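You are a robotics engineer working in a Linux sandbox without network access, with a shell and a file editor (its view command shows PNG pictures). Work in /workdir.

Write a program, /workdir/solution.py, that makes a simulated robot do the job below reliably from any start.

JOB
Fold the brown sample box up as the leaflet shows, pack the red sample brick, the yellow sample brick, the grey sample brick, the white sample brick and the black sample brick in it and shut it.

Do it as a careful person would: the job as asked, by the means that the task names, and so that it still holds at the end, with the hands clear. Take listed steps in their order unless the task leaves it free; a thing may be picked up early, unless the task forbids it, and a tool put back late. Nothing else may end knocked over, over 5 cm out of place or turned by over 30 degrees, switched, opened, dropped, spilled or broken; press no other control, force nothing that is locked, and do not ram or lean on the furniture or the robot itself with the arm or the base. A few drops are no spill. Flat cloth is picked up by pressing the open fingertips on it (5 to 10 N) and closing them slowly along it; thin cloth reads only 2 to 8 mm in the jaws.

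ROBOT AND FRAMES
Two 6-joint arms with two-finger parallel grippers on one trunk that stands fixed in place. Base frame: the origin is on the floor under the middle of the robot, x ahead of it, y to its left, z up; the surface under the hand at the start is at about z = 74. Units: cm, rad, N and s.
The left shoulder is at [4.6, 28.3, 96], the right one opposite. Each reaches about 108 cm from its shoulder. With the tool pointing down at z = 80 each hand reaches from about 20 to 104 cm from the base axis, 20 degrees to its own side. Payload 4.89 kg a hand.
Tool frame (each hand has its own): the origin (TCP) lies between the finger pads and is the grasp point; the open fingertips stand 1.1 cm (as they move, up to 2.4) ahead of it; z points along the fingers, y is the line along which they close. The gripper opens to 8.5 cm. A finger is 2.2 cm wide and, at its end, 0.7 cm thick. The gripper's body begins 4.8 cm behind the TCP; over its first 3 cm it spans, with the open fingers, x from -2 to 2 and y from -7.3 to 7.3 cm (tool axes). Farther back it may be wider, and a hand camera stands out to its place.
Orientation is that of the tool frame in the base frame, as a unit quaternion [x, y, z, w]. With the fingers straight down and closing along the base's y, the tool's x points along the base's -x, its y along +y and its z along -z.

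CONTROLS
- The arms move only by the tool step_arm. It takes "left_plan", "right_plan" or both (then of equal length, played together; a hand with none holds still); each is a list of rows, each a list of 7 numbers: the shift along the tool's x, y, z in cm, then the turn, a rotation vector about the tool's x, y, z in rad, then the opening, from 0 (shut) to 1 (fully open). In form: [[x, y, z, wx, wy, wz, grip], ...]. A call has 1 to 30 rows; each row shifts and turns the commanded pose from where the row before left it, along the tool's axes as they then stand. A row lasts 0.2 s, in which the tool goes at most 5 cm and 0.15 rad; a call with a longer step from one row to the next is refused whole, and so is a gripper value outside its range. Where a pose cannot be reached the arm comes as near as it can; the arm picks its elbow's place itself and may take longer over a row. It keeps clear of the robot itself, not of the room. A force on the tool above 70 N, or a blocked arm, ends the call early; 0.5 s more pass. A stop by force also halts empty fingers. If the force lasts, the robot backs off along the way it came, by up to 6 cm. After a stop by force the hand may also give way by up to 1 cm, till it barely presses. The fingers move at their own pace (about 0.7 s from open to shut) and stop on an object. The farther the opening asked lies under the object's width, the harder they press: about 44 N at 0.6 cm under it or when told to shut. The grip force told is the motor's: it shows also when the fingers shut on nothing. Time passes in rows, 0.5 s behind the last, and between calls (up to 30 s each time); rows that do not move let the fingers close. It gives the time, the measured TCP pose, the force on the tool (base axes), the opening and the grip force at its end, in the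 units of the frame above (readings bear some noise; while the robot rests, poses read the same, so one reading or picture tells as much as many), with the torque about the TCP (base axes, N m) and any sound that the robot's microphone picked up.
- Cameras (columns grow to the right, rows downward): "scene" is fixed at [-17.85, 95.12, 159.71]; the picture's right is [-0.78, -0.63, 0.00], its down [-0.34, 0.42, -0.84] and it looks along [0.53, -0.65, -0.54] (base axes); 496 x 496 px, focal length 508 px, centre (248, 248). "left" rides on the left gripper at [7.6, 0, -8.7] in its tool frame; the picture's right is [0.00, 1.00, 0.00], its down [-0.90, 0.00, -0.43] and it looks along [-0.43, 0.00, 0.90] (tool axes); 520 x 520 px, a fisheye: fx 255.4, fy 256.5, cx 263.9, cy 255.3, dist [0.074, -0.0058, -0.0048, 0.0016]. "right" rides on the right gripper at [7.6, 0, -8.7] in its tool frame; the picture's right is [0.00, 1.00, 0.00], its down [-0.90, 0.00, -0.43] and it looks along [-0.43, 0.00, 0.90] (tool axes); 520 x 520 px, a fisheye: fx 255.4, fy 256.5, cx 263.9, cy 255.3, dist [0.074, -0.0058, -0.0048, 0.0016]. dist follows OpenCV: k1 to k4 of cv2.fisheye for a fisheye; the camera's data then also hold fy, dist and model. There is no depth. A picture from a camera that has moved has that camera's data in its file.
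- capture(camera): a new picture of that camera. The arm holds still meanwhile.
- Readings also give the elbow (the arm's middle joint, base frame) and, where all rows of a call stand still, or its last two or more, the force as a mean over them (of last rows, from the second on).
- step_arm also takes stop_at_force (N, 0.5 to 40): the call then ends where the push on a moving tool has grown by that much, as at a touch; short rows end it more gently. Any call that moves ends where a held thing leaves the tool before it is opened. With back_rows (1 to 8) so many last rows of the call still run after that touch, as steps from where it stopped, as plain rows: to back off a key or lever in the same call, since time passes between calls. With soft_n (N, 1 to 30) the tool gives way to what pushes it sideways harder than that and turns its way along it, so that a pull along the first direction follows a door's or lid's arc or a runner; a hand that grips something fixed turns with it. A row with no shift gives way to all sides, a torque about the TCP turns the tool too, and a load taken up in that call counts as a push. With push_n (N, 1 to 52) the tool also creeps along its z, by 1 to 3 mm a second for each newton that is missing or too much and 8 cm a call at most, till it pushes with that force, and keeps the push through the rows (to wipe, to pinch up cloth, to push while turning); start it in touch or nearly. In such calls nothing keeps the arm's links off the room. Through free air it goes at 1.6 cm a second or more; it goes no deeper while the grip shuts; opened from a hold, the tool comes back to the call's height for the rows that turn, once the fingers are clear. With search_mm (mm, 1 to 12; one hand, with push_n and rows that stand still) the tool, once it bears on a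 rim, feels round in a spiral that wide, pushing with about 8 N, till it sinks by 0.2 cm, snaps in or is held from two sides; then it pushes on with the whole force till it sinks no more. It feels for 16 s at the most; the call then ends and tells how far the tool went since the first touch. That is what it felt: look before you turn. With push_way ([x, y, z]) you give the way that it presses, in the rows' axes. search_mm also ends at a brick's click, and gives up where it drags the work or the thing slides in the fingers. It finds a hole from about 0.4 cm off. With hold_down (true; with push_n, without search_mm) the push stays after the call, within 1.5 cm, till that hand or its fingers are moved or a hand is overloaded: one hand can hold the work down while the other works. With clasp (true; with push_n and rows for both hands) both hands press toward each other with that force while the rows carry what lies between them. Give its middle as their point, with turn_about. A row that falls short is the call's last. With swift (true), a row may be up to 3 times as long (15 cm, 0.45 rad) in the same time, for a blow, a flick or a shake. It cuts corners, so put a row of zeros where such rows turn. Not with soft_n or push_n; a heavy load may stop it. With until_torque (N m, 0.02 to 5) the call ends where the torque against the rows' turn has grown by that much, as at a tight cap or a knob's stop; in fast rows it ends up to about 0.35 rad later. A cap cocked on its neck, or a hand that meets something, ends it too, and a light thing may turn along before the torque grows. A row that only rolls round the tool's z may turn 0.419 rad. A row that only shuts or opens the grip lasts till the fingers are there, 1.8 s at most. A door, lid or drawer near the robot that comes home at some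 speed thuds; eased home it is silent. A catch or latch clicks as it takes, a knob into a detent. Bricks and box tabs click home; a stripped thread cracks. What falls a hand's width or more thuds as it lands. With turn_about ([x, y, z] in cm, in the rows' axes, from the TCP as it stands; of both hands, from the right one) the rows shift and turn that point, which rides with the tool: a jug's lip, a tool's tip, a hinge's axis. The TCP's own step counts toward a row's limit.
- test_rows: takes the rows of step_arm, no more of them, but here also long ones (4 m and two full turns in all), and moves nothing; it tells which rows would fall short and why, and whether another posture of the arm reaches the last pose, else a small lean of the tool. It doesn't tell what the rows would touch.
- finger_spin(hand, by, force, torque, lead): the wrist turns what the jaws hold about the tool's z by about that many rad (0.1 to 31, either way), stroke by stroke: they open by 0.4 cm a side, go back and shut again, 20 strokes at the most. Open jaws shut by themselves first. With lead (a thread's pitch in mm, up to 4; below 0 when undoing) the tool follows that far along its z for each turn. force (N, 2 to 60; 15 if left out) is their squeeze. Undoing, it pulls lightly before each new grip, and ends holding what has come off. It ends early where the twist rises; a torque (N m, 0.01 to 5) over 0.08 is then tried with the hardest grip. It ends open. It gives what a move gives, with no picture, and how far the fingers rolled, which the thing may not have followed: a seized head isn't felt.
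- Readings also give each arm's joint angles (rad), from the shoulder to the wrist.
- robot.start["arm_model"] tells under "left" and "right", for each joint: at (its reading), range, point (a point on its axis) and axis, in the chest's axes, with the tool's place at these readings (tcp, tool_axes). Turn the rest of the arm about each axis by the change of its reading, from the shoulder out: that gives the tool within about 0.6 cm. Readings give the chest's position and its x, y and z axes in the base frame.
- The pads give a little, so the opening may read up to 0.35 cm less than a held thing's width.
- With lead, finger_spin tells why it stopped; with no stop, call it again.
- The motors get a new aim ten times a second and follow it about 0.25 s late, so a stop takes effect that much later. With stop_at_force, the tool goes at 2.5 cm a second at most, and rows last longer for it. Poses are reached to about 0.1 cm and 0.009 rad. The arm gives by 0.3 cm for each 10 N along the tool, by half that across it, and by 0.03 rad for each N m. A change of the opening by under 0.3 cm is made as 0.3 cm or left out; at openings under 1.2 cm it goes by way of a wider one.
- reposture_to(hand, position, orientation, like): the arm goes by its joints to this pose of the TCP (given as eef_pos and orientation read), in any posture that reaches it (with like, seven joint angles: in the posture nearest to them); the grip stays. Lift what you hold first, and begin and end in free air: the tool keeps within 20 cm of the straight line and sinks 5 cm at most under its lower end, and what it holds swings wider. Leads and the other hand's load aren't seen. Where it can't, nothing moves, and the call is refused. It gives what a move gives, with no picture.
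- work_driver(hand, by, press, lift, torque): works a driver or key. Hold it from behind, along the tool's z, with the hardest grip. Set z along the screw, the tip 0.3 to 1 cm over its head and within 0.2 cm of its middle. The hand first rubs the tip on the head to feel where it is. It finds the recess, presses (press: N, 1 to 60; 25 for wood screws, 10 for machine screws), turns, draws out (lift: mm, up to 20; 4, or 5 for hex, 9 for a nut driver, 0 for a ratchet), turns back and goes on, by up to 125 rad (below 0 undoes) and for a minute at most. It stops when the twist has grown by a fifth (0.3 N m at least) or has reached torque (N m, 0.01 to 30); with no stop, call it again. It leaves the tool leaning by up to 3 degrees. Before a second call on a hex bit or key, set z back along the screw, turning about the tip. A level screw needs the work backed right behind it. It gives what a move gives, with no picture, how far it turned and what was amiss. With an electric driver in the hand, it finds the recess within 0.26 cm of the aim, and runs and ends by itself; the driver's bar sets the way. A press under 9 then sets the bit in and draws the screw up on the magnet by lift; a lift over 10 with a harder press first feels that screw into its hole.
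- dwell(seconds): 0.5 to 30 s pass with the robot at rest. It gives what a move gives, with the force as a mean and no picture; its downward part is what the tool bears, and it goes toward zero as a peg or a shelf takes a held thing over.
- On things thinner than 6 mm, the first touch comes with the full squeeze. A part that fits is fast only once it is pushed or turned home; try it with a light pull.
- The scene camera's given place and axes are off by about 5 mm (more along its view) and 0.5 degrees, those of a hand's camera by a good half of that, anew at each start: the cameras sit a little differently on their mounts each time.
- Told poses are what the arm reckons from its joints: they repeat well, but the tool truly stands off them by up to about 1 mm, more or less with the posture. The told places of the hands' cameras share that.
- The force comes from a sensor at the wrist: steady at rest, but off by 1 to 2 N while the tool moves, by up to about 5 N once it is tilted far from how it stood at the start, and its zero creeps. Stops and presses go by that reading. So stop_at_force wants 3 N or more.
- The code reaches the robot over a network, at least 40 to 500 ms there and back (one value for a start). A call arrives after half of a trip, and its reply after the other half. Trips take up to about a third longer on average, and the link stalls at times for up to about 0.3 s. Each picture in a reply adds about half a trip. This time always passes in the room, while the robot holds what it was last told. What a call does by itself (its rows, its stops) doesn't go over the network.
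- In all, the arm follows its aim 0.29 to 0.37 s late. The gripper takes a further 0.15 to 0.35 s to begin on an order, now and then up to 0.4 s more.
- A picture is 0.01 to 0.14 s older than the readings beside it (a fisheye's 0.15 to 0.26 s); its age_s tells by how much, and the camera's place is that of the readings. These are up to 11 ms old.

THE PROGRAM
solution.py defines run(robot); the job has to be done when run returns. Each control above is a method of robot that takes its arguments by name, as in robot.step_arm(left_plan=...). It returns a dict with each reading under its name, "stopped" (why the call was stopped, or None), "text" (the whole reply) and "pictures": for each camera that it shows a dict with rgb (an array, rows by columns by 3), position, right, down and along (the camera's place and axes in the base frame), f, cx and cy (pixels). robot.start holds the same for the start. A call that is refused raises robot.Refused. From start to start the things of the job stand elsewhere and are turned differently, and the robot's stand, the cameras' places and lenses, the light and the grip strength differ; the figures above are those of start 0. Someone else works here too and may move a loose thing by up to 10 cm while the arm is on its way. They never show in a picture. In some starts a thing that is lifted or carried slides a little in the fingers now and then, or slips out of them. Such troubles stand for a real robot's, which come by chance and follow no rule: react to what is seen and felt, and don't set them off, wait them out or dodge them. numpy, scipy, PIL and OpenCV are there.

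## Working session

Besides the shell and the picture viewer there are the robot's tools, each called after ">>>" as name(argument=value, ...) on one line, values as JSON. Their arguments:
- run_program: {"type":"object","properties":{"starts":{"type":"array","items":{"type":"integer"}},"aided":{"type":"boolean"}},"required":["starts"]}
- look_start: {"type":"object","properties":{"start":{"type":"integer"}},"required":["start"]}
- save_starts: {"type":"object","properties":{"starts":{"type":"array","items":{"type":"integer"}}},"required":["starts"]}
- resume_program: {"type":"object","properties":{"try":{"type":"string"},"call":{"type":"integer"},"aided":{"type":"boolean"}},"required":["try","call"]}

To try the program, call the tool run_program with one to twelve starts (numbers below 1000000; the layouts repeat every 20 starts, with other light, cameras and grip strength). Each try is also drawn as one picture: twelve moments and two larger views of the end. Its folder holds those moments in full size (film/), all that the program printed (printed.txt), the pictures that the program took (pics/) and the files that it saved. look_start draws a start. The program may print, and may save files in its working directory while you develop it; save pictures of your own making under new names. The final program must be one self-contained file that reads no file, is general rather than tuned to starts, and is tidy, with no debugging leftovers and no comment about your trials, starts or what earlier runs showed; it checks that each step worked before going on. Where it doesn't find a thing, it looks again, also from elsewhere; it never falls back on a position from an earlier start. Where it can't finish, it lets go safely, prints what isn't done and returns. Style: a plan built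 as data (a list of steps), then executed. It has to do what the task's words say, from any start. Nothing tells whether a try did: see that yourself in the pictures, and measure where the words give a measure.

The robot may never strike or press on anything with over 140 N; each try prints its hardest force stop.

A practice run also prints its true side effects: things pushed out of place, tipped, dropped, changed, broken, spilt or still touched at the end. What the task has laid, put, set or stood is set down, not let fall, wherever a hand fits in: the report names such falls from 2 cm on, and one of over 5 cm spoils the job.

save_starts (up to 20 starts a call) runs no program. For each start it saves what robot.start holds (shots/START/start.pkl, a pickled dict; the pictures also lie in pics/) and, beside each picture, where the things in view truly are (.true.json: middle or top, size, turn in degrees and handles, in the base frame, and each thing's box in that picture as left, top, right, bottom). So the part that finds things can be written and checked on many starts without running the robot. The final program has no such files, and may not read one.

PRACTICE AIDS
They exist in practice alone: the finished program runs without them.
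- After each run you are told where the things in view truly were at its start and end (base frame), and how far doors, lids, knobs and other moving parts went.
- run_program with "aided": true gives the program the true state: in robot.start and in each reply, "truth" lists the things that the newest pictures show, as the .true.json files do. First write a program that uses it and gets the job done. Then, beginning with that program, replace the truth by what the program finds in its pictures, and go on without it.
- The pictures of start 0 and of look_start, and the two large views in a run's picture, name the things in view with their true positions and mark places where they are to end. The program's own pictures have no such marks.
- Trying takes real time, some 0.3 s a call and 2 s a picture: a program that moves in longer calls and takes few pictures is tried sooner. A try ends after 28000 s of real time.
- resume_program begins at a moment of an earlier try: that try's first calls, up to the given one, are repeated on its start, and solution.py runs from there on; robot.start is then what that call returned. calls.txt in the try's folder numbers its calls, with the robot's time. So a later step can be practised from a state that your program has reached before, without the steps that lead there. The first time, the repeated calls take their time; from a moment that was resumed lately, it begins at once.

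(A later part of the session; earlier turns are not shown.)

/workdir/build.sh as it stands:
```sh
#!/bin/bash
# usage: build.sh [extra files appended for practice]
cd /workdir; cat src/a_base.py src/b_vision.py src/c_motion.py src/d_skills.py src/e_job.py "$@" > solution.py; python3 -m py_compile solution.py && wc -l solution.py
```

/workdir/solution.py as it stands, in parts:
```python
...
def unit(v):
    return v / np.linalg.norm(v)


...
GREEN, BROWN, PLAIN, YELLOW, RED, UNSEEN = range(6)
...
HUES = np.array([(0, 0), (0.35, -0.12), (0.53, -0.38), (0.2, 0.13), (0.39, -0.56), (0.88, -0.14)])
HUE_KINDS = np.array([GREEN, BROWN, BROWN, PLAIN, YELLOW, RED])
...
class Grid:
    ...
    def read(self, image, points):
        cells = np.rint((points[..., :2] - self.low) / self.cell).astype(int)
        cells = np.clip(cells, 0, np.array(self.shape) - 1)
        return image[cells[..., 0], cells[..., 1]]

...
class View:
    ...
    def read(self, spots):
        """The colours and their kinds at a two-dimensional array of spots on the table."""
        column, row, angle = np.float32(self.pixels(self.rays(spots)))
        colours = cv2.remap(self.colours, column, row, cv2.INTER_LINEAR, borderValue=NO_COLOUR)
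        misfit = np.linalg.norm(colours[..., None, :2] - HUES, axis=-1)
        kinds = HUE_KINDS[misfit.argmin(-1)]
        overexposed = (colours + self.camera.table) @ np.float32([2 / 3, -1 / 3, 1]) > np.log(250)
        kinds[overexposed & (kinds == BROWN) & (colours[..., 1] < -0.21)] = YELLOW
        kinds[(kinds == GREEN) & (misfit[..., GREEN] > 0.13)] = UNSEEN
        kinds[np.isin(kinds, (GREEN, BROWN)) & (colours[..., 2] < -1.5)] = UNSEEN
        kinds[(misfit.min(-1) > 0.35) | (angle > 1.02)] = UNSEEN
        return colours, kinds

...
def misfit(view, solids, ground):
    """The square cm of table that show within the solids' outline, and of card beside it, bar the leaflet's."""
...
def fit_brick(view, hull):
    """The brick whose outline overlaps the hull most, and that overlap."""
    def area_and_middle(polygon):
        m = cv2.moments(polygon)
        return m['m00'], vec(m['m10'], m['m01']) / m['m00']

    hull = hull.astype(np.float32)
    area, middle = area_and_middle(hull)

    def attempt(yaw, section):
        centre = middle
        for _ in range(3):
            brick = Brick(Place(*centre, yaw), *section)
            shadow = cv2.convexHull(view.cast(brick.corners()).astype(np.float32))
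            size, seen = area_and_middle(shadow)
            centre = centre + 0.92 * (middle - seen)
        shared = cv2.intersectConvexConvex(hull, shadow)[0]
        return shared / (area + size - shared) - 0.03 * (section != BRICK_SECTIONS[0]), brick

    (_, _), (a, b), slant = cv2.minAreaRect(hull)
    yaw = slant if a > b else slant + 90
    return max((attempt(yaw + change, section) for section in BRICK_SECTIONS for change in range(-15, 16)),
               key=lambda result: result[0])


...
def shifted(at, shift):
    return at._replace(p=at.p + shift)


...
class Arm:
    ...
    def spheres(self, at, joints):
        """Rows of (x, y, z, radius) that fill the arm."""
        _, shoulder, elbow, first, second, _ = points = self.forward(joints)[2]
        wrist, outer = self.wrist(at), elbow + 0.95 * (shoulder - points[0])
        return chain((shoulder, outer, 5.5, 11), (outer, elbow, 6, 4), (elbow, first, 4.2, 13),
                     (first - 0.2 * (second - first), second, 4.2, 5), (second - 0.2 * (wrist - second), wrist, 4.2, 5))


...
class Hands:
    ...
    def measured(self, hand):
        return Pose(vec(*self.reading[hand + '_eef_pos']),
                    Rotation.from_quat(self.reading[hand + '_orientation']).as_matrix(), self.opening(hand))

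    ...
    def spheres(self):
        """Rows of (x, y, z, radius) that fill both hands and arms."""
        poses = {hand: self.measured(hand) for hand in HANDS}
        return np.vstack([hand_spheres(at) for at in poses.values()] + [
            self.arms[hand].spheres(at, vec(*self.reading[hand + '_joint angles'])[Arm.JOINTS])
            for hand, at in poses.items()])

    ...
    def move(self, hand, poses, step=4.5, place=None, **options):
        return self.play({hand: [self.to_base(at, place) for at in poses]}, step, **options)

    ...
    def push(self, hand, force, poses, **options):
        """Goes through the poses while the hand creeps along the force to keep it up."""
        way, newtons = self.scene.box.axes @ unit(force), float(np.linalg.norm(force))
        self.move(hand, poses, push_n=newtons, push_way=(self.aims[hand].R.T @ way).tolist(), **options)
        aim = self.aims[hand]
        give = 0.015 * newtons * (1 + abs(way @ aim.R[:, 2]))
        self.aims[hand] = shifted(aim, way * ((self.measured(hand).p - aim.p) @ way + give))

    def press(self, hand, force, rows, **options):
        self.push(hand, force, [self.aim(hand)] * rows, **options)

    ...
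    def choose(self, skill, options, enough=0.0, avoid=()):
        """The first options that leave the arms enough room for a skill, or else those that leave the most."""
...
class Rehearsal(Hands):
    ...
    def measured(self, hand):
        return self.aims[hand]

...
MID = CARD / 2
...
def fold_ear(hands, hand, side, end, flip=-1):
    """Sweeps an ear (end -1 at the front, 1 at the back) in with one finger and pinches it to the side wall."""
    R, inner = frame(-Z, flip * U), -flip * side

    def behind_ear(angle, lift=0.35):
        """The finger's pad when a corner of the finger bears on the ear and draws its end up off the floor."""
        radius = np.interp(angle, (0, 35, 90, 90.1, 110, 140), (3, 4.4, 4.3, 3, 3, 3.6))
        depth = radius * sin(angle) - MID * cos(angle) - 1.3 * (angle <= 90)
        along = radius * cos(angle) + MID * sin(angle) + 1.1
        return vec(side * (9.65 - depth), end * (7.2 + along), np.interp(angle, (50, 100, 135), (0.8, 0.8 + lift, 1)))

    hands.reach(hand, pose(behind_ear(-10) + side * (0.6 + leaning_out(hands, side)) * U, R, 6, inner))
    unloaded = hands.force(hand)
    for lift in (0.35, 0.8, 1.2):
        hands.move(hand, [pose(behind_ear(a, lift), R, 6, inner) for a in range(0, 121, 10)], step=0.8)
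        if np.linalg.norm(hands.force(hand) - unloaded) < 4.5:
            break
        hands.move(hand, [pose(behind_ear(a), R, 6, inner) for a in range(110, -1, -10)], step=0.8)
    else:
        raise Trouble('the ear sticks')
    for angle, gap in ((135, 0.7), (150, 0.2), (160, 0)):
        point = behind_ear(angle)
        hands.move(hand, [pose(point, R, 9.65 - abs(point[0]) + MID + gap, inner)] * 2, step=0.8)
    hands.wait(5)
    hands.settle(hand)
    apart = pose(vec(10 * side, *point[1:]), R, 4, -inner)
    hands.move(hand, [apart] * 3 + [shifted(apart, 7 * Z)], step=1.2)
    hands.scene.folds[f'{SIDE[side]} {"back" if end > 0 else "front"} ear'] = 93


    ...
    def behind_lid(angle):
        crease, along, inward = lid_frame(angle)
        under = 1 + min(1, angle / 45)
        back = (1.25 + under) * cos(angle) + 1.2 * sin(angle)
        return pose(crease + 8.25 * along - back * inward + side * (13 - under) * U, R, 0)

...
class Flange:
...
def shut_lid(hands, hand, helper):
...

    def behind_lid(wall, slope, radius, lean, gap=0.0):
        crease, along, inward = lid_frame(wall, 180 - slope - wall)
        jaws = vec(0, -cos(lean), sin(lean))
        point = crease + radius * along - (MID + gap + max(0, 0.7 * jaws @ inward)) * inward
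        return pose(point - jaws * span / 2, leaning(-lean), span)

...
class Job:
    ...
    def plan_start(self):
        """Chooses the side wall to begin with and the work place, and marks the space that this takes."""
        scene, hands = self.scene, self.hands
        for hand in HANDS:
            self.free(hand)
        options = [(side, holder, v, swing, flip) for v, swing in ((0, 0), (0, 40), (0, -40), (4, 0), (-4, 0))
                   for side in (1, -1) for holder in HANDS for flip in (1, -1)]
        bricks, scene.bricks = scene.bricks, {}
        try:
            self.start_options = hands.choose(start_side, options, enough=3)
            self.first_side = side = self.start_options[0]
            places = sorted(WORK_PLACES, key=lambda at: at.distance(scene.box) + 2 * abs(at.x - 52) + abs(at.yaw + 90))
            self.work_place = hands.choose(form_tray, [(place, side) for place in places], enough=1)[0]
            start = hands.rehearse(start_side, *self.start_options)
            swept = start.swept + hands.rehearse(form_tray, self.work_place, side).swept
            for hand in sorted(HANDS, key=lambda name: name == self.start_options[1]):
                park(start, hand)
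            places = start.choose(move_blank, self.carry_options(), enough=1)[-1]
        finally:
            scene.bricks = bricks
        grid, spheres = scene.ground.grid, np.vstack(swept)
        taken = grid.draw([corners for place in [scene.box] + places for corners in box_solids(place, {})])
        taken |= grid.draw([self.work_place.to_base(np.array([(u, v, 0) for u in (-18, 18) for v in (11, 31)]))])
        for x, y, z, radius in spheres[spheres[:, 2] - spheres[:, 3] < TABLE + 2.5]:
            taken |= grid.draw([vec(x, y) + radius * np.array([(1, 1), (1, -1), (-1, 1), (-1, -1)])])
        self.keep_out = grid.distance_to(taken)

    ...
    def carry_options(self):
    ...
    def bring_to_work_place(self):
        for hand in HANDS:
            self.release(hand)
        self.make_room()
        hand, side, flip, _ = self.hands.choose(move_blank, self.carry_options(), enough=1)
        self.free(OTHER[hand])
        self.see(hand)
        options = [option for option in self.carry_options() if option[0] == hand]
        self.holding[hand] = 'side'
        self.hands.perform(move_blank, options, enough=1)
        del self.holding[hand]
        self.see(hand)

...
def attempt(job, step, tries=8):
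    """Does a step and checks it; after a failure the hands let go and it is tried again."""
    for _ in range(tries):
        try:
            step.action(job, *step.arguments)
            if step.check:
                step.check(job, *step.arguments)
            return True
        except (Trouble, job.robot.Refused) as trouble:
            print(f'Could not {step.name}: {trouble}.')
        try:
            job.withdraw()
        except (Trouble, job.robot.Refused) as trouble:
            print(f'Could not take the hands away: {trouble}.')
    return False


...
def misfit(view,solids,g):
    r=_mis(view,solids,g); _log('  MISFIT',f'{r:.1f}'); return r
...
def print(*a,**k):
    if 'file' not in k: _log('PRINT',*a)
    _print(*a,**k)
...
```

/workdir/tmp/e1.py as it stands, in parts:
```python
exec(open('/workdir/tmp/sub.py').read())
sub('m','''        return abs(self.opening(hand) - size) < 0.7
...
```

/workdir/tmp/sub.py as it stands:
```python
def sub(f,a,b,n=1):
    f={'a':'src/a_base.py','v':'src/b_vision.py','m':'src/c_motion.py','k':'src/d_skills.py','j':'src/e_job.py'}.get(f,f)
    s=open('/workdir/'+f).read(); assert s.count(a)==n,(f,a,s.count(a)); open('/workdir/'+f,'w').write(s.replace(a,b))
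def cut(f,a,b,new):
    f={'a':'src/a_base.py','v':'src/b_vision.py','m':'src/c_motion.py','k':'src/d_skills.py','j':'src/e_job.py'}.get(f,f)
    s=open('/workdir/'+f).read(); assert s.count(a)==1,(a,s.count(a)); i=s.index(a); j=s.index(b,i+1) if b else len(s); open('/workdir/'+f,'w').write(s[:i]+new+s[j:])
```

>>> run_program(starts=[337,322])

```text
start 337: the program ran to its end; ended at 322 s after 189 calls; force stops 0; side effects: none; picture: runs/054_start337/film.png
truly, at the start (base frame, cm): brown sample box middle [69.1, -3.0, 74.1], turned 68.0 degrees; red sample brick middle [37.8, -11.6, 74.9], turned 67.0 degrees; brown sample box inside top [69.0, -3.0, 74.3], turned 68.0 degrees; yellow sample brick middle [44.5, -26.3, 74.9], turned 30.0 degrees; grey sample brick middle [65.5, -27.1, 74.9], turned 125.0 degrees; white sample brick middle [47.2, 35.6, 74.9], turned -109.0 degrees; black sample brick middle [60.0, 27.2, 74.9], turned 52.0 degrees; leaflet middle [87.3, 35.6, 87.3], turned -98.0 degrees; brown sample box right back ear middle [64.7, 11.8, 74.1], turned to 0.0 degrees (shut 90.0, open 0.0); brown sample box right side middle [73.7, 8.1, 74.1], turned to 0.0 degrees (shut 90.0, open 0.0); brown sample box right lid wing middle [55.4, 14.5, 74.1], turned to 0.0 degrees (shut 90.0, open 0.0); brown sample box right front ear middle [82.9, 4.3, 74.1], turned to -0.0 degrees (shut 90.0, open 0.0); brown sample box left front ear middle [73.8, -17.9, 74.1], turned to -0.0 degrees (shut 90.0, open 0.0); brown sample box left side middle [64.6, -14.1, 74.1], turned to 0.0 degrees (shut 90.0, open 0.0); brown sample box back wall middle [60.1, 0.7, 74.1], turned to -0.0 degrees (shut 90.0, open 0.0); brown sample box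 lid middle [51.5, 4.2, 74.1], turned to 0.0 degrees (shut 90.0, open 0.0)
truly, at the end (base frame, cm): brown sample box middle [50.8, -10.0, 74.2], turned -90.0 degrees; red sample brick middle [38.0, -35.9, 74.9], turned 68.0 degrees; brown sample box inside top [51.0, -10.0, 74.3], turned -90.0 degrees; yellow sample brick middle [49.0, -35.4, 74.9], turned 31.0 degrees; grey sample brick middle [62.9, -35.0, 74.9], turned 125.0 degrees; white sample brick middle [47.2, 35.6, 74.9], turned -109.0 degrees; black sample brick middle [60.0, 27.2, 74.9], turned 52.0 degrees; brown sample box right side middle [50.9, -20.0, 76.5], turned to 83.3 degrees (shut 90.0, open 0.0); brown sample box right back ear middle [60.6, -20.1, 76.5], turned to -4.8 degrees (shut 90.0, open 0.0); brown sample box right front ear middle [40.9, -20.3, 76.5], turned to -4.9 degrees (shut 90.0, open 0.0); brown sample box back wall middle [60.6, -10.0, 74.2], turned to -0.0 degrees (shut 90.0, open 0.0); brown sample box front wall middle [41.1, -10.1, 74.2], turned to 0.0 degrees (shut 90.0, open 0.0); brown sample box wall top middle [38.4, -10.1, 74.2], turned to -0.0 degrees (shut 90.0, open 0.0); brown sample box right lid wing middle [70.2, -20.9, 74.2], turned to 0.1 degrees (shut 90.0, open 0.0); brown sample box lid middle [69.9, -9.9, 74.2], turned to 0.0 degrees (shut 90.0, open 0.0); brown sample box inner wall middle [35.7, -10.1, 74.2], turned to -0.0 degrees (shut 90.0, open 0.0)
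truly, parts that move: brown sample box right back ear turns from 90 (shut) to 0 (open) degrees: 0 at the start, -17 to 0.2 on the way, -4.8 at the end; brown sample box right side turns from 90 (shut) to 0 (open) degrees: 0 at the start, 0 to 142.2 on the way, 83.3 at the end; brown sample box right lid wing turns from 90 (shut) to 0 (open) degrees: 0 at the start, 0 to 0.1 on the way, 0.1 at the end; brown sample box right front ear turns from 90 (shut) to 0 (open) degrees: -0 at the start, -17 to -0 on the way, -4.9 at the end; brown sample box left front ear turns from 90 (shut) to 0 (open) degrees: -0 at the start, -0 to -0 on the way, 0 at the end; brown sample box left side turns from 90 (shut) to 0 (open) degrees: 0 at the start, 0 to 0.2 on the way, 0.2 at the end; brown sample box back wall turns from 90 (shut) to 0 (open) degrees: -0 at the start, -0.2 to 0.1 on the way, -0 at the end; brown sample box lid turns from 90 (shut) to 0 (open) degrees: 0 at the start, -0.1 to 0 on the way, 0 at the end
64 94s find the blank and the bri: ok (69,-3,68) 
167 272s fold one side wall up: ok (64,-10,67) 
189 322s bring the blank in front o: ok (51,-10,-90) 
Not done: bring the blank in front of the robot; fold the other side wall up; fold the left front ear in; fold the left back ear in; fold the right front ear in; fold the right back ear in; fold the front wall up and over, and click its tabs home; fold the back wall up; pack the red brick; pack the yellow brick; pack the grey brick; pack the white brick; pack the black brick; fold the left wing in; fold the right wing in; fold the flap in; shut the lid; take the hands away.
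189 calls, 322 s, real 347 s;

start 322: the program ran to its end; ended at 326 s after 181 calls; force stops 0; side effects: none; picture: runs/054_start322/film.png
truly, at the start (base frame, cm): brown sample box middle [66.0, 6.9, 74.1], turned -77.0 degrees; red sample brick middle [51.7, -20.6, 74.9], turned -107.0 degrees; brown sample box inside top [66.1, 7.0, 74.3], turned -77.0 degrees; yellow sample brick middle [73.6, -19.6, 74.9], turned -148.0 degrees; grey sample brick middle [57.0, -31.8, 74.9], turned -71.0 degrees; white sample brick middle [52.5, 30.2, 74.9], turned -173.0 degrees; black sample brick middle [79.4, 30.0, 74.9], turned -108.0 degrees; brown sample box left side middle [63.2, 18.6, 74.1], turned to 0.0 degrees (shut 90.0, open 0.0); brown sample box left back ear middle [72.7, 20.8, 74.1], turned to 0.0 degrees (shut 90.0, open 0.0); brown sample box right front ear middle [59.0, -7.0, 74.1], turned to -0.0 degrees (shut 90.0, open 0.0); brown sample box left front ear middle [53.5, 16.3, 74.1], turned to -0.0 degrees (shut 90.0, open 0.0); brown sample box left lid wing middle [82.3, 22.1, 74.1], turned to 0.0 degrees (shut 90.0, open 0.0); brown sample box right side middle [68.7, -4.8, 74.1], turned to 0.0 degrees (shut 90.0, open 0.0); brown sample box back wall middle [75.5, 9.2, 74.1], turned to -0.0 degrees (shut 90.0, open 0.0); brown sample box front wall middle [56.5, 4.7, 74.1], turned to -0.0 degrees (shut 90.0, open 0.0); leaflet middle [96.1, 45.3, 87.3], turned -84.0 degrees
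truly, at the end (base frame, cm): brown sample box middle [50.7, -2.0, 74.2], turned -89.0 degrees; red sample brick middle [48.0, -25.5, 74.9], turned -108.0 degrees; brown sample box inside top [50.9, -2.0, 74.3], turned -89.0 degrees; yellow sample brick middle [67.5, -34.5, 74.9], turned -148.0 degrees; grey sample brick middle [57.0, -31.8, 74.9], turned -71.0 degrees; white sample brick middle [52.5, 30.2, 74.9], turned -173.0 degrees; black sample brick middle [79.4, 30.0, 74.9], turned -108.0 degrees; brown sample box right side middle [50.9, -12.0, 76.5], turned to 83.4 degrees (shut 90.0, open 0.0); brown sample box right back ear middle [60.6, -12.1, 76.5], turned to -4.8 degrees (shut 90.0, open 0.0); brown sample box right front ear middle [40.9, -12.3, 76.5], turned to -4.8 degrees (shut 90.0, open 0.0); brown sample box back wall middle [60.5, -1.9, 74.2], turned to -0.0 degrees (shut 90.0, open 0.0); brown sample box front wall middle [41.0, -2.1, 74.1], turned to 0.0 degrees (shut 90.0, open 0.0); brown sample box wall top middle [38.3, -2.2, 74.1], turned to -0.0 degrees (shut 90.0, open 0.0); brown sample box right lid wing middle [70.2, -12.8, 74.2], turned to 0.1 degrees (shut 90.0, open 0.0); brown sample box lid middle [69.8, -1.8, 74.1], turned to 0.0 degrees (shut 90.0, open 0.0); brown sample box inner wall middle [35.6, -2.2, 74.1], turned to -0.0 degrees (shut 90.0, open 0.0)
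truly, parts that move: brown sample box left side turns from 90 (shut) to 0 (open) degrees: 0 at the start, 0 to 0.2 on the way, 0.2 at the end; brown sample box left back ear turns from 90 (shut) to 0 (open) degrees: 0 at the start, 0 to 0.2 on the way, 0.2 at the end; brown sample box right front ear turns from 90 (shut) to 0 (open) degrees: -0 at the start, -16.9 to -0 on the way, -4.8 at the end; brown sample box left front ear turns from 90 (shut) to 0 (open) degrees: -0 at the start, -0 to -0 on the way, -0 at the end; brown sample box left lid wing turns from 90 (shut) to 0 (open) degrees: 0 at the start, 0 to 0.1 on the way, 0.1 at the end; brown sample box right side turns from 90 (shut) to 0 (open) degrees: 0 at the start, 0 to 142.2 on the way, 83.4 at the end; brown sample box back wall turns from 90 (shut) to 0 (open) degrees: -0 at the start, -0.2 to 0.1 on the way, -0 at the end; brown sample box front wall turns from 90 (shut) to 0 (open) degrees: -0 at the start, -0 to -0 on the way, 0 at the end
66 113s find the blank and the bri: ok (66,7,-77) 
157 280s fold one side wall up: ok (64,0,-78) 
181 326s bring the blank in front o: ok (51,-2,-89) 
Not done: bring the blank in front of the robot; fold the other side wall up; fold the left front ear in; fold the left back ear in; fold the right front ear in; fold the right back ear in; fold the front wall up and over, and click its tabs home; fold the back wall up; pack the red brick; pack the yellow brick; pack the grey brick; pack the white brick; pack the black brick; fold the left wing in; fold the right wing in; fold the flap in; shut the lid; take the hands away.
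181 calls, 326 s, real 345 s;
```

```bash
cd /workdir; cp -r src tmp/src_054; python3 - <<'E'
exec(open('/workdir/tmp/sub.py').read())
sub('v','''        misfit = np.linalg.norm(colours[..., None, :2] - HUES, axis=-1)
        kinds = HUE_KINDS[misfit.argmin(-1)]''','''        off_hue = np.linalg.norm(colours[..., None, :2] - HUES, axis=-1)
        kinds = HUE_KINDS[off_hue.argmin(-1)]''')
sub('v','(misfit[..., GREEN] > 0.13)','(off_hue[..., GREEN] > 0.13)')
sub('v','(misfit.min(-1) > 0.35)','(off_hue.min(-1) > 0.35)')
sub('v','''    def attempt(yaw, section):''','''    def overlap(yaw, section):''')
sub('v','max((attempt(yaw + change, section)','max((overlap(yaw + change, section)')
sub('v','(_, _), (a, b), slant = cv2.minAreaRect(hull)','_, (a, b), slant = cv2.minAreaRect(hull)')
cut('m','''        way, newtons = self.scene''','''
    def press(''','''        along, newtons = self.scene.box.axes @ unit(force), float(np.linalg.norm(force))
        self.move(hand, poses, push_n=newtons, push_way=(self.aims[hand].R.T @ along).tolist(), **options)
        aim = self.aims[hand]
        give = 0.015 * newtons * (1 + abs(along @ aim.R[:, 2]))
        self.aims[hand] = shifted(aim, along * ((self.measured(hand).p - aim.p) @ along + give))
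''')
sub('k','for angle, gap in ((135, 0.7)','for angle, leeway in ((135, 0.7)')
sub('k','abs(point[0]) + MID + gap, inner)','abs(point[0]) + MID + leeway, inner)')
sub('k','def behind_lid(wall, slope, radius, lean, gap=0.0):','def behind_lid(wall, slope, radius, lean, away=0.0):')
sub('k','(MID + gap + max(0, 0.7 * jaws @ inward))','(MID + away + max(0, 0.7 * jaws @ inward))')
sub('j','''    for _ in range(tries):
        try:
            step.action''','''    setbacks = (Trouble, job.robot.Refused, ValueError, cv2.error)
    for _ in range(tries):
        try:
            step.action''')
sub('j','except (Trouble, job.robot.Refused) as trouble:','except setbacks as trouble:',2)
E
./build.sh; awk 'length>120{print FILENAME": "FNR": "length}' solution.py; python3 -m pyflakes solution.py 2>&1 | head; python3 - <<'E'
import ast,collections,re
s=open('/workdir/solution.py').read(); t=ast.parse(s)
top={n.name for n in t.body if isinstance(n,(ast.FunctionDef,ast.ClassDef))}|{x.id for n in t.body if isinstance(n,ast.Assign) for y in n.targets for x in ast.walk(y) if isinstance(x,ast.Name)}
names=collections.Counter(re.findall(r'[A-Za-z_]\w*',s))
print('unused:',[n.name for n in ast.walk(t) if isinstance(n,(ast.FunctionDef,ast.ClassDef)) and names[n.name]<2],[n for n in top if names[n]<2])
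for f in ast.walk(t):
    if isinstance(f,ast.FunctionDef):
        loc={x.id for x in ast.walk(f) if isinstance(x,ast.Name) and isinstance(x.ctx,ast.Store)}|{a.arg for a in f.args.args}
        if loc&top: print('shadow',f.name,loc&top)
        loads={x.id for x in ast.walk(f) if isinstance(x,ast.Name) and isinstance(x.ctx,ast.Load)}
        un={n for n in loc-loads if n not in('_','self')}
        if un: print('unusedvar',f.name,un)
print([l for l in s.split('\n') if re.search(r'open\(|pickle|truth|time\.',l) and 'OPEN' not in l])
E
grep -n "#" solution.py
```

```text
1893 solution.py
python3.13: No module named pyflakes
unused: [] []
unusedvar force {'hand'}
unusedvar holds {'hand', 'size'}
unusedvar push {'force'}
unusedvar wait {'seconds'}
unusedvar play {'step'}
unusedvar plan_start {'z'}
unusedvar bring_to_work_place {'flip', 'side'}
[]
33:# ---------------------------------------------------------------------------------- geometry
97:# ------------------------------------------------------------------------ the box and the bricks
170:# ------------------------------------------------------------------------------------ seeing
172:# Hues are log(red / green) and log(blue / green), less those of the table in the same picture.
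477:# ------------------------------------------------------------------------------------ moving
885:# ------------------------------------------------------------------------------------ skills
886:# Each skill takes the hands, real or rehearsing, and works in the box's frame. A flip of 1 or -1
887:# chooses between the two ways round in which the jaws can stand.
1326:# ------------------------------------------------------------- rehearsals of whole stages, for planning
1389:# ----------------------------------------------------------------------------------- the job
1412:    # ---- looking
1505:    # ---- holding
1550:    # ---- making room
1657:    # ---- the tray
1750:    # ---- packing
1806:    # ---- the lid
```

```bash
cd /workdir; python3 - <<'E'
exec(open('/workdir/tmp/sub.py').read())
sub('v','less those of the table in the same picture.','less those of the table as the same camera sees it.')
sub('j','for x, y, z, radius in spheres[','for x, y, _, radius in spheres[')
sub('j','hand, side, flip, _ = self.hands.choose(move_blank, self.carry_options(), enough=1)','hand = self.hands.choose(move_blank, self.carry_options(), enough=1)[0]')
E
./build.sh; OMP_NUM_THREADS=1 python3 tmp/fake.py 7 11 | cut -c1-200; cp -r src tmp/src_055; md5sum solution.py
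```

```text
1893 solution.py
7 ok (-1, 'right', 0, 40, 1) (51,-30,-114) (51,-6,180) (47,-11,-150) aside 3/0 leaf 2.7 box-leaf 5.1 sim 1048s calls 531 pics 58 cpu 59
11 ok (1, 'left', 0, 0, -1) (51,-6,-90) (55,0,-180) (47,-11,-150) aside 3/0 leaf 4.8 box-leaf 1.8 sim 1053s calls 536 pics 59 cpu 52
5e1307d491454ae3d212a574b4537e38  solution.py
```

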